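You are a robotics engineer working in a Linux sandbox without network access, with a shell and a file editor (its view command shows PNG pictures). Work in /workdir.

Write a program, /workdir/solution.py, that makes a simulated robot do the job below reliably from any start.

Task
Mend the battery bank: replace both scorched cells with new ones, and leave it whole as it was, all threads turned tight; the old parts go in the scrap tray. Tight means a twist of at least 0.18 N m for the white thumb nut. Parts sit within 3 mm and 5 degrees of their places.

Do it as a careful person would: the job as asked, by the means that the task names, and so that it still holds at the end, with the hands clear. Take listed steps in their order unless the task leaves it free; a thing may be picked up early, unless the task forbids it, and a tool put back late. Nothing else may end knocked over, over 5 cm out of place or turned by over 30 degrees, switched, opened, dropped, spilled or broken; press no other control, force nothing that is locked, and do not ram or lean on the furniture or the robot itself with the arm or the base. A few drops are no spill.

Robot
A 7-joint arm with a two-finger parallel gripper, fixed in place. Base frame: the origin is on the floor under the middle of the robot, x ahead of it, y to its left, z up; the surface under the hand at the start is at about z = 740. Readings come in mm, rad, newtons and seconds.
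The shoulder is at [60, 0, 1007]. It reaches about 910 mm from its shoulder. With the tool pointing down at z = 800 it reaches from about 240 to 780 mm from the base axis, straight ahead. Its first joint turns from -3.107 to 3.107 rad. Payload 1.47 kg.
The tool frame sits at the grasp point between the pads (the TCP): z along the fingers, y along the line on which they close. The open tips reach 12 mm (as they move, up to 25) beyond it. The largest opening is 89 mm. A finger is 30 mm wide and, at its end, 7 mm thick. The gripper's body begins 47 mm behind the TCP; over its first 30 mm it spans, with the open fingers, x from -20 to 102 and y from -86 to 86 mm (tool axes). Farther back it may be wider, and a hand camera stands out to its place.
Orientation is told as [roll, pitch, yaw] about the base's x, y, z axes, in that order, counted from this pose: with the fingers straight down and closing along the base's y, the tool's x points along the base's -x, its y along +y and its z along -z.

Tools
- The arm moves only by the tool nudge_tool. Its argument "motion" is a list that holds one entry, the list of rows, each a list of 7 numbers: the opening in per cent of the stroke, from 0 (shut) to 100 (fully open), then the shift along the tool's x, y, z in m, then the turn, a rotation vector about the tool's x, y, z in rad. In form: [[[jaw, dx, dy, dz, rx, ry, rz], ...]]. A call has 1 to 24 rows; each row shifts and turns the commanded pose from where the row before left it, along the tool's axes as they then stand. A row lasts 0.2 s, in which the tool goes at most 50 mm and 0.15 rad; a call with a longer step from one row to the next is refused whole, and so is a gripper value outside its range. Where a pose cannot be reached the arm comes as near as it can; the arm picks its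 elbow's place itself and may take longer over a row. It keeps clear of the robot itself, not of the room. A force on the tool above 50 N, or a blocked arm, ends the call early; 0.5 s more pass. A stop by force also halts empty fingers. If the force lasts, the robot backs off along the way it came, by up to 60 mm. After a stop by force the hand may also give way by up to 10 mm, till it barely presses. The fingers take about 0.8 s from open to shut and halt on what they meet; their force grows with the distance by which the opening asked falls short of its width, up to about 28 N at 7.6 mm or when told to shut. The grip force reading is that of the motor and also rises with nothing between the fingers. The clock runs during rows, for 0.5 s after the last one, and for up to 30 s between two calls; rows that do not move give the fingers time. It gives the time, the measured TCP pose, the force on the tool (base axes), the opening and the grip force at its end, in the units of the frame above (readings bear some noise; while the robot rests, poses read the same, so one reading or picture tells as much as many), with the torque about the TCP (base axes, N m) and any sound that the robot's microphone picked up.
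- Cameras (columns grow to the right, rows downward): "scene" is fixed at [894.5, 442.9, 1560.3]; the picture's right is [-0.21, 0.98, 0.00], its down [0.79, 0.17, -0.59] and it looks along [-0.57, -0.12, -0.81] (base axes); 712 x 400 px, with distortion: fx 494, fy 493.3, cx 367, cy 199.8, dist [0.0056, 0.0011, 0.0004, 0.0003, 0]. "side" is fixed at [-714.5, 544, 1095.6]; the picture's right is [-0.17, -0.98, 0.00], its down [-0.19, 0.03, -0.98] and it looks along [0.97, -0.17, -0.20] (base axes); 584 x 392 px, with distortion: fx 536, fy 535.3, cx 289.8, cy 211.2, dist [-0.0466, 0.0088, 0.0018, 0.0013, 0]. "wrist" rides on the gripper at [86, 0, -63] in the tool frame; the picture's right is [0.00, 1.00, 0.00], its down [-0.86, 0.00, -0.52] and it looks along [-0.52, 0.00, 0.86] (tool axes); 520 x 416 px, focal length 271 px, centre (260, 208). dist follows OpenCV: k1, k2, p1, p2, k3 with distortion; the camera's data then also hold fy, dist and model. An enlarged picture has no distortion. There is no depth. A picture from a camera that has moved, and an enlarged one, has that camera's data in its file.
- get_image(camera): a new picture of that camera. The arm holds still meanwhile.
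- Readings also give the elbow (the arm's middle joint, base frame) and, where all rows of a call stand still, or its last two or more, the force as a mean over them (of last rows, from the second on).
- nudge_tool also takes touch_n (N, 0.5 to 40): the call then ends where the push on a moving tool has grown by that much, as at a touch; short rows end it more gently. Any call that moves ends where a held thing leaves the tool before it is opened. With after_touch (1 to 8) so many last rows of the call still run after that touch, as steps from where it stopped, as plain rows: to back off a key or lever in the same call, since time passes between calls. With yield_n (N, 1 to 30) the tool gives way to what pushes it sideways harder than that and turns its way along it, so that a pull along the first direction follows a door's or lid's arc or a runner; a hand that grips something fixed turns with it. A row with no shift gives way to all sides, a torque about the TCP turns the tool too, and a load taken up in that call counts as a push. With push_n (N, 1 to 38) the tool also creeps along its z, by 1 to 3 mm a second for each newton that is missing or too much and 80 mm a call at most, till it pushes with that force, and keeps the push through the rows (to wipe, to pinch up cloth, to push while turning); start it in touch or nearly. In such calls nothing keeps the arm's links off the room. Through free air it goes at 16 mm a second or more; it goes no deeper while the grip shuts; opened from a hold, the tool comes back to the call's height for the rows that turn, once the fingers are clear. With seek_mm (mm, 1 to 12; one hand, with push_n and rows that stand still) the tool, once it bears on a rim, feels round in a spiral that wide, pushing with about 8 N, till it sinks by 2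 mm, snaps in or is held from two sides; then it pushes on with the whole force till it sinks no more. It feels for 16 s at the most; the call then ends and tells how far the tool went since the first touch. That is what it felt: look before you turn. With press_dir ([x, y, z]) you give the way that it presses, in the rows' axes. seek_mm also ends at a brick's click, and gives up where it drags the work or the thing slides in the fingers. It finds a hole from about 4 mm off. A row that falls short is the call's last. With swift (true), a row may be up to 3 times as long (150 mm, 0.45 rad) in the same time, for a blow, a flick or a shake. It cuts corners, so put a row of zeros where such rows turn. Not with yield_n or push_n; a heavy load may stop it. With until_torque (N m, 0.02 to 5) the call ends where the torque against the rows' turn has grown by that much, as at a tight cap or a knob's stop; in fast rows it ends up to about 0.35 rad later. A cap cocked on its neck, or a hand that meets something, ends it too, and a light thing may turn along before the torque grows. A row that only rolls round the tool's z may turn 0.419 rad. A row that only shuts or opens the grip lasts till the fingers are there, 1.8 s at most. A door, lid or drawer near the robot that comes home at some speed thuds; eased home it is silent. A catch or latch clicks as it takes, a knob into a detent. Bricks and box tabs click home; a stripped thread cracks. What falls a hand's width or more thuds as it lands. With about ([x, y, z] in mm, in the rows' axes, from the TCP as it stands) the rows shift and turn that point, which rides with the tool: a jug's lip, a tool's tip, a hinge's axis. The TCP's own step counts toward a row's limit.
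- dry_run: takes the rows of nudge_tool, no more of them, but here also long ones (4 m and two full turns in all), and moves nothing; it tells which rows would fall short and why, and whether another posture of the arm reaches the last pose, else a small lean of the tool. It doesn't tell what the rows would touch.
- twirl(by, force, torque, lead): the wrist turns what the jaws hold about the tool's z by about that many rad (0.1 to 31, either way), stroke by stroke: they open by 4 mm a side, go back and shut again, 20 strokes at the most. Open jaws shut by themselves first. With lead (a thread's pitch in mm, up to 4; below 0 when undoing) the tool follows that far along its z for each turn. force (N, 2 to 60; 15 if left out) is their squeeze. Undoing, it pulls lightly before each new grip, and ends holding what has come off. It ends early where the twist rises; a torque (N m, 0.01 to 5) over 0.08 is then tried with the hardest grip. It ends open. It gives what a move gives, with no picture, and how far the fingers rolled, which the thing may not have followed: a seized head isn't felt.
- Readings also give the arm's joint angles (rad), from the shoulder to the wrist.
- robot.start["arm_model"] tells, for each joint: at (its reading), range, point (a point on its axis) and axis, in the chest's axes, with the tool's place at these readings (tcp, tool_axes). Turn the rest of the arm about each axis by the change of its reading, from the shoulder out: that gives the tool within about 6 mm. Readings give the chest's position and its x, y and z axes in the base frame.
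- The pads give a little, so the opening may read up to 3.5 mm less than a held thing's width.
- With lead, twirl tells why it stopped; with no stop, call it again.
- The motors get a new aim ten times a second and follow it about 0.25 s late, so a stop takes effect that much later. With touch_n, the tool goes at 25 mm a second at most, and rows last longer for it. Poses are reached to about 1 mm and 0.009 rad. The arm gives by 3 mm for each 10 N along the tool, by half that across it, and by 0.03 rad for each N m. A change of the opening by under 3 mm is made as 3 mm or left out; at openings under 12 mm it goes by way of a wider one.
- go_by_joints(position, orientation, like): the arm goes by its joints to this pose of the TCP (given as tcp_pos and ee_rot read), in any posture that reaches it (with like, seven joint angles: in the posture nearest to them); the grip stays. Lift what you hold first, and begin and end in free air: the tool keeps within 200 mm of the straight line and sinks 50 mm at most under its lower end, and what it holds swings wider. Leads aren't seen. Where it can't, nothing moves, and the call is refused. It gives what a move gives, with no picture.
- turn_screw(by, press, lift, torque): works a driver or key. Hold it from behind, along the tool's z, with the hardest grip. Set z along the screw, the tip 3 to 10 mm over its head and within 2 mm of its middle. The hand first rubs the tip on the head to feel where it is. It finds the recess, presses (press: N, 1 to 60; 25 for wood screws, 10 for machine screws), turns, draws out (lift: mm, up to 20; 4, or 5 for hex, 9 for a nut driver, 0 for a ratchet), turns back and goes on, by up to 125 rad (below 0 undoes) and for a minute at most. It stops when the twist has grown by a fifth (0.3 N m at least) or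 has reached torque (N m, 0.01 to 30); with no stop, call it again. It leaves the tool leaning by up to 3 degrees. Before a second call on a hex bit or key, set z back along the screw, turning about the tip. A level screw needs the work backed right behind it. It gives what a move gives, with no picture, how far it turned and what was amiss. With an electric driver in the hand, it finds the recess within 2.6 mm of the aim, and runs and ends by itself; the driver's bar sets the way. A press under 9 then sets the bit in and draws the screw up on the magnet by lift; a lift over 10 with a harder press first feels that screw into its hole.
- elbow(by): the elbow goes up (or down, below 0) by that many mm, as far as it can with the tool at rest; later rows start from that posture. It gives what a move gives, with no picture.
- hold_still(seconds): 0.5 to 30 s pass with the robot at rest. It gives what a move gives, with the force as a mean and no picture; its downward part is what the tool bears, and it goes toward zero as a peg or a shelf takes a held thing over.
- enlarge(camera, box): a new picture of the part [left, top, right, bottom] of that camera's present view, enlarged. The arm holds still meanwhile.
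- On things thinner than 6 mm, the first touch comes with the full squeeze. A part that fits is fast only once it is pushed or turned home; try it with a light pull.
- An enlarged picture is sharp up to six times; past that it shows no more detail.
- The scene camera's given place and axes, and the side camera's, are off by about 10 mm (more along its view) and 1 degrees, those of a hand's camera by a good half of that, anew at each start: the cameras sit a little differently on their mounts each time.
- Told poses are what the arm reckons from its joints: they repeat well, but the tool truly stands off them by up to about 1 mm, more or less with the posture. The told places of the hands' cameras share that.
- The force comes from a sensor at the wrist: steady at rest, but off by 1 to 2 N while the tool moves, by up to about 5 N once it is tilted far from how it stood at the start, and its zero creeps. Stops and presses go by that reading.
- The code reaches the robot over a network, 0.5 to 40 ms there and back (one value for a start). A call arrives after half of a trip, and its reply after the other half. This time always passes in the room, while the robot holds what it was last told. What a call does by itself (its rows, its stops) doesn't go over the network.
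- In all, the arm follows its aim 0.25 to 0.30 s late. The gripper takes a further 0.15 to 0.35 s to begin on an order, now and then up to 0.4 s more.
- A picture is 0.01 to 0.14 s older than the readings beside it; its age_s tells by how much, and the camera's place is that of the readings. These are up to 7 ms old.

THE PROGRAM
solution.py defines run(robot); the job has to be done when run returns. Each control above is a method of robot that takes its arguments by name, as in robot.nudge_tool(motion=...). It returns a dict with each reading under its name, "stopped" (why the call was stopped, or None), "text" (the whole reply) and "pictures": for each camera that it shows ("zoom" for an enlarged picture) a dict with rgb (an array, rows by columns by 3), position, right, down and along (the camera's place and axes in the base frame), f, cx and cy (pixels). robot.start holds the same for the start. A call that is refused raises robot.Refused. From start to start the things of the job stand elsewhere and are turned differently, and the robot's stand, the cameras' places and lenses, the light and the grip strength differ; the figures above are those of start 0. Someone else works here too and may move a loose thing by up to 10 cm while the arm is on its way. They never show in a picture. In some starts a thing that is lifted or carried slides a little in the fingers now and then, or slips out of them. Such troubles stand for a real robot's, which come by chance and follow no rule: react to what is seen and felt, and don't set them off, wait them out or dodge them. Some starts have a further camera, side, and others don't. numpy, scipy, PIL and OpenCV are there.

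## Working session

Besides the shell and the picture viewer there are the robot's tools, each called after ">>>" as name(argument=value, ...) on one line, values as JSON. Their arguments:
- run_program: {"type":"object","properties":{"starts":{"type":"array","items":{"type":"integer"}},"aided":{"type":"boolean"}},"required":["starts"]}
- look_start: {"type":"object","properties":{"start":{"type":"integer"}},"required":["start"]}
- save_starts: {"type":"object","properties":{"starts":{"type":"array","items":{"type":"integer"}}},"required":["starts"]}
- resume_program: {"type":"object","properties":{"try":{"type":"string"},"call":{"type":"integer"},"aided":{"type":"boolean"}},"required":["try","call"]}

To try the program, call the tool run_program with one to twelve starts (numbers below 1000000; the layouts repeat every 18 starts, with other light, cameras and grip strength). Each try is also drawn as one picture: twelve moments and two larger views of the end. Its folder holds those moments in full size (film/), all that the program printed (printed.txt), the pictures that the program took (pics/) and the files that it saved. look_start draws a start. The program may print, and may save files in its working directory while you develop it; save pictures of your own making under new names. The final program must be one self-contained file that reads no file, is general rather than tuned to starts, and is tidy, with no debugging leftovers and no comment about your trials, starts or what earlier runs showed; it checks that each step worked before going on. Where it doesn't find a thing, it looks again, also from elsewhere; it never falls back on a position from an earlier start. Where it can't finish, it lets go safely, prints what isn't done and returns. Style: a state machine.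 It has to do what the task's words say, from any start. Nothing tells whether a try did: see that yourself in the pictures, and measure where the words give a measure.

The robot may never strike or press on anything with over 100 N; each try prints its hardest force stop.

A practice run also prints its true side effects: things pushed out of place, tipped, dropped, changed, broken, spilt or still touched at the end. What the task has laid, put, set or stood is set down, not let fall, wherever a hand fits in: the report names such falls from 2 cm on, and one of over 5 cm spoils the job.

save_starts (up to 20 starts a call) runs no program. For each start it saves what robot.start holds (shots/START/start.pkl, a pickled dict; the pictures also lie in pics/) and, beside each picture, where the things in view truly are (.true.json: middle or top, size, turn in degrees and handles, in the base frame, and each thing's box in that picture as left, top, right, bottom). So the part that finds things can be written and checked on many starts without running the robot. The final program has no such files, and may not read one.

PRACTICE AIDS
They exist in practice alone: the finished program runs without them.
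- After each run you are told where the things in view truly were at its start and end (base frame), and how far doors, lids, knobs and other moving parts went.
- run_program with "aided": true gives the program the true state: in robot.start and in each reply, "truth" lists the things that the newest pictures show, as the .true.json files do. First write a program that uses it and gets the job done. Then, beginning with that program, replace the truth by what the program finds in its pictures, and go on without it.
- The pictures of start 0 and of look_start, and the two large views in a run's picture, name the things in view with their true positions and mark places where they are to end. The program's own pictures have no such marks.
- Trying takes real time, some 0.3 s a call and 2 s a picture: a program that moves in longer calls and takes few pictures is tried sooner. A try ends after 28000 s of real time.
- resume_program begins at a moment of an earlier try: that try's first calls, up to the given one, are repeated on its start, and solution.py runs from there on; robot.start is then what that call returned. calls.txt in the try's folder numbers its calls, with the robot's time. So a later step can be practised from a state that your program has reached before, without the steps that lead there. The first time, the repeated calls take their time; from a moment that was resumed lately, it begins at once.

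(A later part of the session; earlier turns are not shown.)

```bash
cd /workdir/runs; grep -B16 -m1 "PRINT" 021_start8/log.txt | cut -c1-170; echo; grep -B9 -m1 "PRINT" 021_start5/log.txt | cut -c1-170; echo; grep -h "seek_mm" 021_*/log.txt | sed 's/n3 push_n=8.0//; s/it sank and bears again, or is held from two sides the tool went since the first touch/OK/' | cut -c1-170
```

```text
  #466 t706 n10  p[97.9,-0.6,126.4] q7 -1.71 F[-0.4,0.5,0.3] Mz-0.01 gap39.6  
  #467 t707 n1  p[97.9,-1.8,126.5] q7 -1.71 F[-3.7,-2.8,1.8] Mz-0.02 gap25.2  
  #468 t712 n23 until_torque=0.12 p[101.1,-2.2,126.0] q7 1.62 F[-1.9,-0.6,1.1] Mz-0.12 gap25.2 the torque grew by the amount asked 
tighten #468 t712 thumb nut
  #469 t714 n1  p[101.2,-2.2,126.0] q7 1.62 F[-0.2,0.1,0.6] Mz-0.01 gap39.2  
  #470 t716 n8  p[101.2,-1.5,126.5] q7 -1.06 F[0.3,0.4,0.7] Mz-0.01 gap39.2  
  #471 t716 n1  p[97.7,-0.3,126.4] q7 -1.06 F[-0.2,-0.5,-0.1] Mz-0.02 gap39.2  
  #472 t718 n1  p[97.7,-0.6,127.3] q7 -1.07 F[-1.4,-0.9,1.4] Mz-0.01 gap26.0  
  #473 t720 n24 until_torque=0.22 p[98.1,-0.4,127.4] q7 -0.89 F[-0.8,0.1,0.1] Mz-0.15 gap26.0 the torque grew by the amount asked 
  #474 t721 n1  p[98.1,-0.4,127.4] q7 -0.90 F[0.1,0.2,0.2] Mz-0.02 gap40.0  
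  #475 t722 n2  p[98.4,-0.6,127.1] q7 -0.51 F[0.1,0.1,0.4] Mz-0.03 gap40.0  
  #476 t723 n1  p[98.4,0.6,127.3] q7 -0.50 F[2.0,-0.1,0.7] Mz-0.02 gap26.0  
  #477 t724 n16 until_torque=0.3 p[98.5,0.6,127.3] q7 -0.43 F[-0.2,-0.2,0.6] Mz-0.07 gap26.0 the torque grew by the amount asked 
  #478 t726 n1  p[98.5,0.6,127.3] q7 -0.43 F[-0.3,-0.5,0.1] Mz-0.01 gap40.0  
  #479 t727 n4  p[98.2,-0.0,175.9] q7 -0.44 F[-0.4,0.5,0.1] Mz-0.02 gap40.0  
 FIT#480 confirm thumb nut q0.99 at[98.0,-0.5,101.5] tilt0.0 d[0.0,-0.5,2.5] ERR[-0.0,1.4,3.5] ttilt 0
PRINT fit_nut: the thumb nut does not sit in its place

  #277 t398 n1  p[254.4,163.6,54.6] q7 -0.47 F[0.7,-0.5,-0.1] Mz0.05 gap18.4  
  #278 t400 n7 touch_n=6.0 p[254.5,163.9,79.2] q7 -0.46 F[0.5,-0.7,-0.8] Mz0.04 gap18.4  
 FIT#279 refine_held new cell q0.42 at[254.3,164.3,25.0] tilt0.0 d[-0.1,-0.1,-0.1] ERR[0.5,0.7,0.2] ttilt 0
 FIT#279 refine_held new cell q0.41 at[254.3,164.3,24.9] tilt0.0 d[-0.1,-0.2,-0.2] ERR[0.5,0.7,0.1] ttilt 0
park #279 t400
set_down #279 t400
  #280 t402 n7  p[254.3,162.4,171.0] q7 -0.44 F[0.6,-0.4,-1.0] Mz0.03 gap18.4  out of reach, approached as far as the arm can: row 5 (row 5: the arm is stretched; short b
  #281 t402 n3  p[253.5,160.8,179.2] q7 -0.44 F[0.3,-0.6,-1.1] Mz0.03 gap18.4  out of reach, approached as far as the arm can: row 1 (row 1: the arm is stretched; short b
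  #282 t403 n3  p[252.8,159.7,186.5] q7 -0.44 F[0.4,-0.9,-1.0] Mz0.03 gap18.4  out of reach, approached as far as the arm can: row 1 (row 1: the arm is stretched; short b
PRINT fit_cell: the arm did not get to where it was sent

  #259 t376  seek_mm=3 p[39.7,-2.3,75.7] q7 -1.40 F[-1.3,-1.9,2.2] Mz0.00 gap18.2 OK: [-1.8, -2.0, 0.2]
  #258 t367  seek_mm=3 p[38.4,-1.2,76.0] q7 -1.37 F[0.2,-0.6,1.1] Mz0.01 gap18.1 OK: [-2.0, -0.9, -19.9]
  #243 t363  seek_mm=3 p[-38.4,0.6,76.7] q7 -1.33 F[-0.4,0.3,0.0] Mz0.00 gap18.4 OK: [0.9, 0.1, 0.1]
  #248 t375  seek_mm=3 p[38.8,-1.4,76.4] q7 -1.45 F[-0.8,0.7,0.9] Mz-0.01 gap18.3 OK: [-1.0, -1.2, 0.2]
  #410 t645  seek_mm=3 p[38.4,0.7,76.5] q7 -0.87 F[-0.9,0.4,0.9] Mz0.00 gap18.4 OK: [0.3, -0.7, 0.3]
```

```bash
cd /workdir/dev; wc -l *.py; cat p1_vision.py
```

```text
    73 base.py
    90 debug.py
  1447 main.py
    11 mont.py
   402 p1_vision.py
   143 p2_arm.py
   902 p3_job.py
    23 replay.py
    38 rp.py
    13 t1.py
     4 t2.py
     8 t3.py
    10 t4.py
    28 t5.py
    25 t6.py
     9 t7.py
    15 t8.py
    25 vt.py
     2 x_res.py
    11 x_roll.py
     1 x_stop.py
  3280 total
"""Mend the battery bank: swap its scorched cells for new ones and close it up again.

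Lengths are in mm and angles in rad. A pose is a 4 x 4 matrix in the base frame. The bank's own
frame has x along the row of cells (to the right as the robot sees it), y away from the robot
and its origin on the table.
"""
from functools import cached_property

import cv2
import numpy as np
from scipy.ndimage import map_coordinates
from scipy.optimize import least_squares
from scipy.spatial.transform import Rotation

# ---------------------------------------------------------------------------------- geometry

UP = np.array([0.0, 0.0, 1.0])
FINGERS_DOWN = np.diag([-1.0, 1.0, -1.0])


def frame(position=(0, 0, 0), axes=np.eye(3)):
    pose = np.eye(4)
    pose[:3, :3], pose[:3, 3] = axes, position
    return pose


def turn(vector):
    return Rotation.from_rotvec(vector).as_matrix()


def turn_vector(axes):
    return Rotation.from_matrix(axes).as_rotvec()


def level(position, yaw):
    return frame(position, turn(UP * yaw))


def shifted(pose, shift):
    return frame(pose[:3, 3] + shift, pose[:3, :3])


def place(pose, points):
    return np.asarray(points, float) @ pose[:3, :3].T + pose[:3, 3]


def inverse(pose):
    return np.linalg.inv(pose)


def unit(vector):
    return vector / max(np.linalg.norm(vector), 1e-9)


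def wrap(angle):
    return (angle + np.pi) % (2 * np.pi) - np.pi


def heading(vector):
    return np.arctan2(vector[1], vector[0])


def tilt(pose):
    return np.arccos(np.clip(pose[2, 2], -1, 1))


def swing(start, end):
    """The shortest turn that takes one direction to another, as a rotation vector."""
    axis = np.cross(start, end)
    return unit(axis) * np.arctan2(np.linalg.norm(axis), start @ end)


def apart(a, b):
    """Horizontal distance of two poses."""
    return np.linalg.norm(a[:2, 3] - b[:2, 3])


# ------------------------------------------------------------------------------------ shapes

ORANGE, RED, BLUE, BRASS, GREY, PALE, DARK = range(7)
WHITE = (PALE, GREY)


class Part:
    """A convex piece of a thing: an upright prism with rounded corners.

    `colour` names the map, or two maps, in which it stands out. A part with no height is a mark
    on a top face. Parts that are not `solid` are only looked at. Without `rim`, the top edge is
    left out of the outline.
    """

    def __init__(self, half_x, half_y, low, high, colour=None, corner=0.5, x=0, y=0, solid=True, rim=True):
        self.colour, self.flat, self.solid, self.rim = colour, high == low, solid and high > low, rim
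        self.middle = np.array([x, y, (low + high) / 2])
        self.half = np.array([half_x, half_y, (high - low) / 2])
        angles = (np.arange(32) + 0.5) * np.pi / 16
        rays = np.column_stack([np.cos(angles), np.sin(angles)])
        ring = np.sign(rays) * (self.half[:2] - corner) + corner * rays + (x, y)
        self.corners = np.vstack([np.c_[ring, np.full(32, z)] for z in (low, high)])


def rod(radius, low, high, colour=None, **where):
    return Part(radius, radius, low, high, colour, corner=radius, **where)


SLOTS = (-65, -39, -13, 13, 39, 65)
STUDS = (-98, 98)
SOCKET_FLOOR, SOCKET_RIM, LID_SEAT, NUT_SEAT, STUD_TIP = 26, 46, 91, 99, 110
CELL_CAP, CELL_BAND, LID_HEIGHT, NUT_HEIGHT, TRAY_FLOOR = 64.0, 56.2, 26, 15, 4
PITCH, THREAD_LENGTH = 1.0, 6.0

BANK = [Part(114.5, 41.8, 0, SOCKET_FLOOR, (GREY, DARK), corner=3),
        Part(82.3, 14.8, SOCKET_FLOOR, SOCKET_RIM, DARK, corner=3),
        *[rod(6, SOCKET_FLOOR, LID_SEAT, x=x) for x in STUDS],
        *[rod(3, LID_SEAT, STUD_TIP, x=x) for x in STUDS]]
LID = [Part(111, 18, 0, 8, ORANGE, corner=6), Part(35, 7, 8, LID_HEIGHT, corner=2)]
NUT = [rod(12.45, 4, NUT_HEIGHT, WHITE), rod(7, 0, 4), rod(3.2, NUT_HEIGHT, NUT_HEIGHT, DARK)]
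BOLTED_LID = [*LID, *[rod(12.45, 12, 8 + NUT_HEIGHT, GREY, x=x) for x in STUDS]]
NEW_CELL = [rod(8.8, 0, CELL_CAP, BLUE, rim=False), rod(8.3, CELL_CAP, CELL_CAP, PALE)]
OLD_CELL = [rod(8.8, 0, CELL_CAP, DARK, rim=False), rod(8.3, CELL_CAP, CELL_CAP, WHITE)]
TRAY = [Part(64.7, 54.7, 0, 30, RED, corner=9, solid=False), Part(65, 55, 0, TRAY_FLOOR),
        *[Part(2, 55, 0, 30, x=x) for x in (-63, 63)],
        *[Part(65, 2, 0, 30, y=y) for y in (-53, 53)]]


def fingertip(gap):
    """How far the fingertips reach beyond the TCP at this opening."""
    return np.interp(gap, [0, 18, 26, 36, 53, 89], [24.4, 25.4, 25.5, 24.4, 22.3, 12.4])


def finger_shape(gap):
    tip = fingertip(gap)
    return [Part(15.5, thick / 2, low, high, y=side * (gap + thick) / 2)
            for side in (-1, 1) for thick, low, high in ((9, tip - 15, tip), (15, -22, tip - 15))]


def hand_shape(gap):
    return [*finger_shape(gap),
            *[Part(10, 14, -36, -20, y=side * (gap / 2 + 14)) for side in (-1, 1)],
            Part(10, min(gap / 2 + 50, 88), -82, -36), Part(25, 51, -82, -47),
            Part(48, 51, -182, -82, x=-10), Part(44, 15, -150, -66, x=64)]


class Boxes:
    """Oriented boxes round the solid parts of some things, for tests of room and of sight."""

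    def __init__(self, placed_shapes):
        parts = [(pose, part) for shape, pose in placed_shapes for part in shape if part.solid]
        self.middles = np.array([place(pose, p.middle) for pose, p in parts]).reshape(-1, 3)
        self.axes = np.array([pose[:3, :3] for pose, _ in parts]).reshape(-1, 3, 3)
        self.halves = np.array([p.half for _, p in parts]).reshape(-1, 3)

    def distance(self, other, poses=(np.eye(4),)):
        """The least distance to the other boxes while these are taken through the poses."""
        poses = np.asarray(poses)
        axes = np.einsum('pij,njk->pnik', poses[:, :3, :3], self.axes)
        middles = np.einsum('pij,nj->pni', poses[:, :3, :3], self.middles) + poses[:, None, :3, 3]
        cosines = np.abs(axes.swapaxes(2, 3)[:, :, None] @ other.axes)
        offsets = other.middles - middles[:, :, None]
        own = (np.abs(np.einsum('pnij,pnmi->pnmj', axes, offsets)) - self.halves[:, None]
               - np.einsum('pnmij,mj->pnmi', cosines, other.halves))
        theirs = (np.abs(np.einsum('mij,pnmi->pnmj', other.axes, offsets)) - other.halves
                  - np.einsum('pnmij,ni->pnmj', cosines, self.halves))
        return np.maximum(own.max(-1), theirs.max(-1)).min(initial=np.inf)

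    def hide(self, points, eye):
        """Which of the points lie behind a box, as seen from the eye."""
        starts = np.einsum('mij,nmi->nmj', self.axes, points[:, None] - self.middles)
        rays = np.einsum('mij,ni->nmj', self.axes, eye - points)
        rays[np.abs(rays) < 1e-9] = 1e-9
        halves = np.maximum(self.halves - 0.6, 0.1)
        a, b = (-halves - starts) / rays, (halves - starts) / rays
        enter, leave = np.minimum(a, b).max(-1), np.maximum(a, b).min(-1)
        return ((enter < leave) & (leave > 0.01) & (enter < 1)).any(1)


# ------------------------------------------------------------------------------------ vision

WOOD_HUE = np.array([0.31, 0.42])


def ramp(values, zero, one):
    return np.clip((values - zero) / (one - zero), 0, 1)


class Camera:
    """What has been learnt about a camera: its true place on its mount, and its colour cast."""

    def __init__(self):
        self.mount = np.zeros(6)
        self.cast = np.zeros(2)
        self.wood_light = np.log(100.0)


class View:
    """One picture, with the means to go between its pixels and the base frame."""

    def __init__(self, picture, camera, fingers=()):
        self.camera, self.fingers = camera, list(fingers)
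        self.rgb = np.asarray(picture['rgb'])
        self.size = np.array(self.rgb.shape[1::-1])
        self.focal = float(picture['f'])
        self.centre = np.array([picture['cx'], picture['cy']]) - 0.5
        axes = np.column_stack([picture[name] for name in ('right', 'down', 'along')])
        self.told = frame(picture['position'], turn(turn_vector(axes)))

    @property
    def pose(self):
        return self.told @ frame(self.camera.mount[:3], turn(self.camera.mount[3:]))

    def pixels(self, points):
        pose = self.pose
        local = (points - pose[:3, 3]) @ pose[:3, :3]
        return self.centre + self.focal * local[..., :2] / np.maximum(local[..., 2:], 1.0)

    def points(self, pixels, height):
        """Where the rays through these pixels meet the level plane at this height."""
        pose, flat = self.pose, (np.asarray(pixels) - self.centre) / self.focal
        rays = np.concatenate([flat, np.ones_like(flat[..., :1])], -1) @ pose[:3, :3].T
        return pose[:3, 3] + rays * (height - pose[2, 3]) / np.minimum(rays[..., 2:], -1e-3)

    def scale(self, point):
        """Pixels per mm at this point."""
        pose = self.pose
        return self.focal / max((point - pose[:3, 3]) @ pose[:3, 2], 20.0)

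    def shows(self, pixels, border=2):
        return ((pixels >= border) & (pixels <= self.size - 1 - border)).all(-1)

    @cached_property
    def logs(self):
        return np.log(cv2.GaussianBlur(self.rgb.astype(np.float32), (0, 0), 0.8) + 4)

    def learn_colours(self):
        """Take the camera's colour cast and the light from the wood in the picture's middle."""
        width, height = self.size
        red, green, blue = self.logs[height // 5:-height // 4, width // 5:-width // 5].reshape(-1, 3).T
        off = np.column_stack([red - green, green - blue]) - WOOD_HUE
        wood = (np.abs(off) < 0.18).all(1)
        if wood.mean() > 0.1:
            self.camera.cast, self.camera.wood_light = np.median(off[wood], axis=0), np.median(green[wood])

    @cached_property
    def maps(self):
        """One map per colour name, rising by about 1 from a background into that colour."""
        red, green, blue = np.moveaxis(self.logs, -1, 0)
        redness, yellowness = red - green - self.camera.cast[0], green - blue - self.camera.cast[1]
        warmth = redness + yellowness
        paleness = (green + np.minimum(np.minimum(redness - 0.12, 0), 0.14 - yellowness)
                    - self.camera.wood_light + 0.28) / 0.4
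        darkness = (self.camera.wood_light + WOOD_HUE[0] - green - redness) / 0.4
        orangeness = ramp(yellowness / np.maximum(redness, 0.3), 0.3, 0.6)
        return np.stack([ramp(redness, 0.4, 0.66) * orangeness,
                         ramp(redness, 0.45, 0.8) * (1 - orangeness),
                         ramp(warmth, 0.15, -0.45),
                         ramp(yellowness - redness, 0.2, 0.45),
                         ramp(warmth, 0.68, 0.34),
                         paleness, darkness]).astype(np.float32)

    def sample(self, colours, pixels):
        layers = np.broadcast_to(colours, pixels.shape[:-1])
        return map_coordinates(self.maps, [layers, pixels[..., 1], pixels[..., 0]],
                               order=1, mode='nearest')

    def is_wood(self, points):
        """Which of the points are in the picture and have the table's colour there."""
        pixels = self.pixels(points)
        grey, dark, red, orange = (self.sample(colour, pixels) for colour in (GREY, DARK, RED, ORANGE))
        return self.shows(pixels) & (grey < 0.5) & (dark < 1.8) & (red + orange < 0.5)

    def blobs(self, mask, height, least, most):
        """Patches of the mask, laid on a level plane, whose area there is within the limits.

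        Each comes as a level pose with its x along the patch's longer side.
        """
        count, labels, stats, _ = cv2.connectedComponentsWithStats(mask.astype(np.uint8))
        for label in np.flatnonzero(stats[:, cv2.CC_STAT_AREA] >= 8):
            if label:
                points = self.points(np.argwhere(labels == label)[:, ::-1], height)[:, :2]
                middle, (length, width), angle = cv2.minAreaRect(points.astype(np.float32))
                if least <= length * width <= most:
                    yield level([*middle, height], np.radians(angle + 90 * (width > length)))


class Outline:
    """Points on the edges that a shape shows in a view, each with its outward direction there."""

    def __init__(self, view, shape, pose, others):
        eye = view.pose[:3, 3]
        self.view, self.scale = view, view.scale(place(pose, shape[0].middle))
        pieces, self.length = [], 1e-6
        for part in shape:
            faces_away = part.flat and unit(eye - place(pose, part.middle)) @ pose[:3, 2] < 0.15
            if part.colour is None or faces_away:
                continue
            points, normals, step = self.trace(part, pose)
            rest = [other for other in shape if other is not part and not part.flat]
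            blockers = Boxes([(rest, pose), *others, *view.fingers])
            world = place(pose, points)
            seen = view.shows(view.pixels(world)) & ~blockers.hide(world, eye)
            traits = np.tile([*np.resize(part.colour, 2), step], (len(points), 1))
            pieces.append(np.c_[points, normals, traits][seen])
            self.length += step * len(points)
        table = np.vstack(pieces)
        self.points, self.normals = table[:, :3], table[:, 3:5]
        self.colours, self.weights = table[:, 5:7].T, table[:, 7]

    def trace(self, part, pose):
        corners = self.view.pixels(place(pose, part.corners))
        hull = cv2.convexHull(corners.astype(np.float32), returnPoints=False).ravel()
        sides = corners[np.roll(hull, -1)] - corners[hull]
        lengths = np.maximum(np.linalg.norm(sides, axis=1), 1e-6)
        ends = np.cumsum(lengths)
        count = int(np.clip(ends[-1] / self.scale / 2.5, 16, 110))
        along = (np.arange(count) + 0.5) * ends[-1] / count
        side = np.searchsorted(ends, along)
        share = (1 - (ends[side] - along) / lengths[side])[:, None]
        points = (1 - share) * part.corners[hull][side] + share * part.corners[np.roll(hull, -1)][side]
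        normals = sides[side][:, ::-1] * (1, -1) / lengths[side][:, None]
        kept = part.rim | (points[:, 2] < part.corners[-1, 2] - 1)
        return points[kept], normals[kept], min(ends[-1] / self.scale / count, 2.5)

    def steps(self, pixels, width):
        """By how much the colour falls off from so many pixels inside to as many outside."""
        return np.max([self.view.sample(colours, pixels - width * self.normals)
                       - self.view.sample(colours, pixels + width * self.normals)
                       for colours in self.colours], axis=0)

    def contrast(self, pixels, width):
        """How well the colours inside and outside fit an edge at each pixel, from -1 to 1."""
        return np.clip(self.steps(pixels, max(width * self.scale, 1.4)), -1, 1) * self.view.shows(pixels, 0)

    def nearest_edges(self, pixels, reach):
        """For each pixel: how many mm outward the true edge lies, and how clear it is."""
        span, width = max(reach * self.scale, 2.5), max(0.35 * self.scale, 1.2)
        offsets = np.linspace(-span, span, 25)
        steps = self.steps(pixels + offsets[:, None, None] * self.normals, width)
        favoured = np.maximum(steps, 1e-6) * np.exp(-0.5 * (offsets[:, None] / span) ** 2)
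        near_peak = np.abs(offsets[:, None] - offsets[favoured.argmax(0)]) <= 1.5 * width
        weights = np.maximum(steps, 1e-6) ** 3 * near_peak
        found = (weights * offsets[:, None]).sum(0) / weights.sum(0)
        return found / self.scale, np.clip((steps * near_peak).max(0), 0, 1)


def match(view, shape, guess, spread, others=(), pivot=None, least_seen=0.3):
    """Fit a shape's outline to a picture, starting from a guess of its pose.

    `spread` tells how far the guess may be off: three shifts along and three turns about the
    axes of `pivot` (by default the base's axes at the thing's middle). `others` are placed
    shapes that may hide it. Returns the pose and the fit's quality, from 0 to 1, which drops
    where less than the share `least_seen` of the outline is in sight.
    """
    pivot = frame(place(guess, shape[0].middle)) if pivot is None else pivot
    spread, relative = np.asarray(spread, float), inverse(pivot) @ guess

    def poses(changes):
        moves = np.tile(np.eye(4), (len(changes), 1, 1))
        moves[:, :3, :3], moves[:, :3, 3] = turn(changes[:, 3:] * spread[3:]), changes[:, :3] * spread[:3]
        return pivot @ moves @ relative

    def outline_at(change):
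        return Outline(view, shape, poses(change[None])[0], others)

    def pixels(outline, changes):
        moved = poses(changes)
        return view.pixels(outline.points @ moved[:, :3, :3].swapaxes(1, 2) + moved[:, None, :3, 3])

    change, random = np.zeros(6), np.random.default_rng(0)
    for count, scatter, width in ((1200, 1.0, 2.2), (400, 0.3, 1.5)):
        trials = change + np.vstack([np.zeros(6), random.normal(0, scatter, (count, 6))]) * (spread > 0)
        outline = outline_at(change)
        if len(outline.points) < 8:
            return guess, 0.0
        scores = outline.contrast(pixels(outline, trials), width) @ outline.weights / outline.weights.sum()
        change = trials[np.argmax(scores - 0.01 * (trials ** 2).sum(1))]
    for reach in (2.5, 1.8, 1.2, 0.9, 0.9):
        outline = outline_at(change)
        spots = pixels(outline, change + np.vstack([np.zeros(6), 0.01 * np.eye(6)]))
        slopes = ((spots[1:] - spots[0]) * outline.normals).sum(-1) / (0.01 * outline.scale)
        errors, clarity = outline.nearest_edges(spots[0], reach)
        noise = max(0.4 * reach, 0.7 / outline.scale)
        weights = outline.weights / 8 * clarity ** 2 / (noise ** 2 + errors ** 2)
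        change = change + np.linalg.solve(np.eye(6) + (slopes * weights) @ slopes.T,
                                          slopes @ (weights * errors) - change)
    outline = outline_at(change)
    found = outline.contrast(pixels(outline, change[None])[0], 0.9) @ outline.weights
    return poses(change[None])[0], max(found, 0.0) / max(outline.weights.sum(), least_seen * outline.length)


def end_mark(view, shape, pose):
    """From -0.5 to 0.5: whether a nut's collar, or a new cell's band, shows where it should."""
    toward = unit(place(inverse(pose), view.pose[:3, 3]) - shape[0].middle)

    def colour_at(colour, radius, height):
        fan = [(radius * np.cos(a), radius * np.sin(a), height) for a in heading(toward) + np.linspace(-0.6, 0.6, 7)]
        return view.sample(colour, view.pixels(place(pose, fan))).mean()

    if shape is NUT and toward[2] < 0.3:
        return colour_at(BRASS, 5.5, 1.5) - 0.5
    if shape is NEW_CELL and abs(toward[2]) < 0.85:
        return 0.5 - min(colour_at(BLUE, 8.8, CELL_BAND + off) for off in (-1.5, 0, 1.5))
    return 0.0
```

```bash
cd /workdir/dev; cat p2_arm.py; cat debug.py; cat build.sh
```

```text
# --------------------------------------------------------------------------------------- arm

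STROKE_WIDTH = 89.0
ROW_TURN, ROW_ROLL, ROWS_PER_CALL = 0.14, 0.4, 24
MOST_ROLL, WRIST_REACH = 2.25, 643.0


class Trouble(Exception):
    """A step did not work out; the job looks round again before it goes on."""


def tool_pose(position, yaw, lean=0.0):
    """Fingers down at this yaw, then leant about their closing line (above 0: camera on top)."""
    return frame(position, turn(UP * yaw) @ FINGERS_DOWN @ turn([0, lean, 0]))


def yaw_and_lean(pose):
    lean = swing(-UP, pose[:3, 2])
    return heading((turn(-lean) @ pose[:3, :3] @ FINGERS_DOWN)[:, 0]), lean


class Arm:
    """Moves the tool and keeps count of the pose that it has been told to hold."""

    def __init__(self, robot):
        self.robot, self.jaw = robot, 100.0
        start = robot.start
        self.shoulder = (np.array(start['chest position'])
                         + np.array(start['arm_model']['point'][1]) @ np.array(start['chest axes']))
        self.read(start)
        self.aim = self.pose

    def read(self, reply):
        self.pose = frame(reply['tcp_pos'],
                          Rotation.from_euler('xyz', reply['ee_rot']).as_matrix() @ FINGERS_DOWN)
        self.gap, self.last_joint = reply['finger_gap'], reply['joint angles'][6]
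        self.force = np.array(reply.get('mean force', reply['force']), float)

    # What the arm can do

    def bearing(self, pose):
        return heading(pose[:3, 3] - self.shoulder)

    def roll_at(self, pose):
        """About the angle that the last joint has at this pose."""
        roll = wrap(self.bearing(pose) - yaw_and_lean(pose)[0] - np.pi)
        return roll + 2 * np.pi * np.sign(self.last_joint) * (abs(roll) > 2.6 and roll * self.last_joint < 0)

    def wrist_frame(self, pose):
        """The tool's frame, rolled so that its x points along the wrist housing to the robot."""
        along, inward = pose[:3, 2], self.shoulder - place(pose, [0, 0, -247])
        inward = unit(inward - along * (inward @ along))
        return frame(pose[:3, 3], np.column_stack([inward, np.cross(along, inward), along]))

    def reaches(self, pose):
        stretch = np.linalg.norm(place(self.wrist_frame(pose), [76, 0, -247]) - self.shoulder)
        return 260 < stretch < WRIST_REACH and abs(self.roll_at(pose)) < MOST_ROLL

    def line(self, start, end, step):
        """Poses along a straight move, turning the way that the last joint allows."""
        (yaw, lean), end_lean = yaw_and_lean(start), yaw_and_lean(end)[1]
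        more_yaw = wrap(self.bearing(end) - self.bearing(start)) - self.roll_at(end) + self.roll_at(start)
        shift = end[:3, 3] - start[:3, 3]
        count = int(max(np.linalg.norm(shift) / step,
                        np.hypot(more_yaw, np.linalg.norm(end_lean - lean)) * 1.05 / ROW_TURN)) + 1
        return [frame(start[:3, 3] + share * shift, turn(lean + share * (end_lean - lean))
                      @ turn(UP * (yaw + share * more_yaw)) @ FINGERS_DOWN)
                for share in np.arange(1, count + 1) / count]

    # Moving

    def send(self, rows, **options):
        """Run rows; returns why they were stopped, or None."""
        reply = self.robot.nudge_tool(motion=[np.asarray(rows, float).tolist()], **options)
        self.read(reply)
        return reply['stopped']

    def follow(self, poses, **options):
        for first in range(0, len(poses), ROWS_PER_CALL):
            rows = []
            for pose in poses[first:first + ROWS_PER_CALL]:
                step, self.aim = inverse(self.aim) @ pose, pose
                rows.append([self.jaw, *step[:3, 3] / 1000, *turn_vector(step[:3, :3])])
            stopped = self.send(rows, **options)
            if stopped:
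                self.aim = self.pose
                return stopped
        return None

    def miss(self, pose):
        """How far the tool is off a pose: the shift, and the turn at a lever of 100 mm."""
        error = inverse(pose) @ self.pose
        return max(np.linalg.norm(error[:3, 3]), 100 * np.linalg.norm(turn_vector(error[:3, :3])))

    def move(self, goal, step=35.0, within=2.0):
        """A straight move through free air."""
        for _ in range(3):
            stopped = self.follow(self.line(self.aim, goal, step))
            if stopped:
                raise Trouble(f'a move was stopped: {stopped}')
            miss, error = self.miss(goal), inverse(self.aim) @ self.pose
            trust = 1.0 if miss > 1.5 else 0.4
            self.aim = self.aim @ frame(trust * error[:3, 3], turn(trust * turn_vector(error[:3, :3])))
            if miss <= within:
                return
        if miss > 5:
            raise Trouble('the arm did not get to where it was sent')

    def feel(self, shift, force=3.0):
        """A slow straight move that ends at a touch. Returns whether it touched."""
        start, way = self.aim, unit(np.asarray(shift, float))
        touched = self.follow(self.line(start, shifted(start, shift), 4.0), touch_n=force)
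        if touched:
            self.aim = shifted(start, way * ((self.pose[:3, 3] - start[:3, 3]) @ way))
        return bool(touched)

    def seek(self, radius, force=8.0):
        """Feel round on a rim until the held thing sinks in."""
        self.send([[self.jaw, 0, 0, 0, 0, 0, 0]] * 3, push_n=force, seek_mm=radius)
        self.aim = self.pose

    def roll(self, angle, advance=0.0, step=ROW_ROLL, **options):
        """Roll about the tool's z (above 0 tightens). Returns whether it was stopped."""
        count = int(abs(angle) / step) + 1
        return bool(self.follow([self.aim @ level(UP * advance * share, angle * share)
                                 for share in np.arange(1, count + 1) / count], **options))

    def roll_to(self, angle):
        if self.roll(angle - self.roll_at(self.aim)):
            raise Trouble('the hand met something while it rolled')

    def open(self, gap):
        self.jaw = min(100 * gap / STROKE_WIDTH, 100.0)
        self.rest(1)

    def close(self):
        self.jaw = 0.0
        self.rest(1)

    def rest(self, rows=2):
        self.send([[self.jaw, 0, 0, 0, 0, 0, 0]] * rows)


# ---- practice logging only
import builtins, time, pickle, traceback, sys
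_LOG = open('log.txt', 'w')
def _log(*a): builtins.print(*a, file=_LOG, flush=True)
def print(*a):
    _log('PRINT', *a); builtins.print(*[str(x)[:150] for x in a])
_S = {'n': 0, 'truth': [], 'clock': 0, 'job': None, 'pics': 0}
_NAMES = {'battery bank': 'battery bank case', 'scrap tray': 'scrap tray', 'lid': 'orange contact lid', 'thumb nut': 'white thumb nut', 'new cell': 'blue cell', 'sound cell': 'blue cell', 'scorched cell': 'scorched cell'}
def _r(v, d=1): return str(np.round(np.asarray(v, float), d).tolist()).replace(' ', '')
class _Robot:
    def __init__(s, r): s._r = r; s.start = r.start; s.Refused = r.Refused
    def __getattr__(s, name):
        def f(**k):
            r = getattr(s._r, name)(**k); _S['n'] += 1
            if r.get('truth'): _S['truth'] = r['truth']
            if 'tcp_pos' in r:
                _S['clock'] = r['clock']; j = _S['job']; p = np.array(r['tcp_pos'], float)
                if j is not None and j.bank.local is not None: p = place(inverse(j.bank.pose), p)
                kk = ' '.join(f'{a}={b}' for a, b in k.items() if a != 'motion')
                extra = [l for l in r['text'].split('\n') if not l.startswith(('clock', 'tcp', 'ee_', 'force', 'moment', 'finger_gap', 'grip', 'chest', 'elbow', 'joint', 'mean', 'stopped'))]
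                _log(f"  #{_S['n']} t{r['clock']:.0f} n{len(k['motion'][0]) if 'motion' in k else name} {kk} p{_r(p)} q7 {r['joint angles'][6]:.2f} F{_r(r['force'])} Mz{r['moment'][2]:.2f} gap{r['finger_gap']}", (r['stopped'] or '').replace('the force on the tool changed by as much as was asked', 'TOUCH').split('; the commanded')[0].split(': ', 1)[-1][:110], '|'.join(extra)[:200])
            return r
        return f
_fit = Bench.fit
def _fit2(self, thing, view, guess, spread, **options):
    pose, q = _fit(self, thing, view, guess, spread, **options); views = [view]; pivot = options
    caller = sys._getframe(1).f_code.co_name
    if caller == 'fits' and (q < 0.25 or view.focal < 272): return pose, q
    zs = np.concatenate([p.corners[:, 2] for p in thing.shape]); mid = place(pose, [0, 0, 32.5 if 'cell' in thing.name else (zs.min() + zs.max()) / 2])
    ts = [t for t in _S['truth'] if t['name'] == _NAMES[thing.name] and 'centre' in t]
    e = ''
    if ts:
        t = min(ts, key=lambda t: np.linalg.norm(t['centre'] - mid)); e = f"ERR{_r((mid - t['centre']) @ self.bank.pose[:3, :3])} ttilt {t['tilt']}"
        if thing in (self.bank, self.lid): e += f" dyaw {np.degrees(wrap(2 * (heading(pose[:3, 0]) - np.radians(t['yaw'])))) / 2:.1f}"
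    if caller != 'calibrate' or q < 0.7: _log(f" FIT#{_S['n']} {caller} {thing.name} q{q:.2f} at{_r(self.in_bank_frame(pose))} tilt{np.degrees(tilt(pose)):.1f} d{_r((pose - guess)[:3, 3] @ self.bank.pose[:3, :3])} {e}")
    shape = self.bank_shape() if thing is self.bank else thing.shape
    riders = [p for p in self.parts if p.carrier is thing]
    others = self.placed(thing, *riders) + [(p.shape, guess @ p.local) for p in riders]
    pk = lambda sh: [p.__dict__ for p in sh]
    _FITS.append(dict(n=_S['n'], caller=caller, name=thing.name, views=[(v.n, v.told, v.focal, v.centre, [(pk(s), p) for s, p in v.fingers]) for v in views], cam=dict(self.camera.__dict__), shape=pk(shape), guess=guess, spread=spread, pivot=pivot, others=[(pk(s), p) for s, p in others], pose=pose, q=q, truth=ts))
    return pose, q
_FITS = []
Bench.fit = _fit2
_vinit = View.__init__
def _vinit2(self, *a, **k):
    _vinit(self, *a, **k); self.n = _S['n']
View.__init__ = _vinit2
def _wrap(cls, name):
    f = getattr(cls, name)
    def g(self, *a, **k):
        if name != 'solve_mount': _log(f"{name} #{_S['n']} t{_S['clock']:.0f}", *[x.name for x in a if isinstance(x, Thing)])
        if name in _STATES and name not in ('locate', 'calibrate', 'recover'): _dump(self, name)
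        r = f(self, *a, **k)
        if name == 'solve_mount' and a[1] < 1: _log('  mount', _r(self.camera.mount, 3), 'table %.1f' % self.table, 'res', r, 'cast', _r(self.camera.cast, 2), 'light %.0f' % np.exp(self.camera.wood_light))
        return r
    g.__name__ = name; setattr(cls, name, g)
_STATES = 'locate calibrate look_round undo_nut lift_lid read_cells scrap_cell fit_cell close_lid fit_nut finish recover'.split()
_DUMPS = {}; RESUME = None
def _all(j): return [j.bank, j.tray, *j.parts, j.arm]
def _dump(j, name):
    A = _all(j)
    _DUMPS[_S['n']] = dict(state=name, things=[(None if t.carrier is None else A.index(t.carrier), t.local, t.last_pose, t.tight) for t in A[:-1]], cam=dict(j.camera.__dict__), table=j.table, aim=j.arm.aim, jaw=j.arm.jaw,
        over=[dict(rgb=v.rgb, f=v.focal, cx=v.centre[0] + .5, cy=v.centre[1] + .5, position=v.told[:3, 3], right=v.told[:3, 0], down=v.told[:3, 1], along=v.told[:3, 2]) for v in j.overviews])
def _restore(j, run, n):
    d = pickle.load(open(f'/workdir/runs/{run}/dumps.pkl', 'rb'))[n]; A = _all(j); _S['n'] = n
    for t, (c, t.local, t.last_pose, t.tight) in zip(A, d['things']): t.carrier = None if c is None else A[c]
    j.camera.__dict__.update(d['cam']); j.table = d['table']; j.arm.aim = d['aim']; j.arm.jaw = d['jaw']; j.overviews = [View(p, j.camera) for p in d['over']]
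    return d['state']
for _n in _STATES + 'solve_mount pick park insert set_down make_handy run_down tighten survey'.split(): _wrap(Job, _n)
def run(robot):
    t = time.time()
    job = _S['job'] = None
    try:
        rb = _Robot(robot)
        if RESUME:
            s0 = pickle.load(open(f"/workdir/runs/{RESUME[0]}/start.pkl", 'rb')); now = rb.start; rb.start = s0
        else: pickle.dump({k: v for k, v in robot.start.items()}, open('start.pkl', 'wb'))
        job = _S['job'] = Job(rb)
        if RESUME:
            pickle.dump(s0, open('start.pkl', 'wb')); job.arm.read(robot.hold_still(seconds=0.5)); st = _restore(job, *RESUME[:2]); _S['n'] += 1
            job.locate = getattr(job, RESUME[2] if len(RESUME) > 2 else st)
            job.locate, first = Job.locate.__get__(job), job.locate; job.first_state = first
        job.run()
    except Exception:
        _log(traceback.format_exc()); builtins.print(traceback.format_exc()[-600:])
    finally:
        pickle.dump(_FITS, open('fits.pkl', 'wb')); pickle.dump(_DUMPS, open('dumps.pkl', 'wb'))
        _log('real', time.time() - t, 'sim', _S['clock'])
#!/bin/bash
cd /workdir/dev
cat p1_vision.py p2_arm.py p3_job.py > main.py
if [ "$1" = final ]; then cp main.py ../solution.py; else sed "s/state, troubles = self.locate, 0/state, troubles = getattr(self, 'first_state', self.locate), 0/" main.py | cat - debug.py $1 > ../solution.py; fi
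python3 -m py_compile ../solution.py && rm -rf ../__pycache__
```

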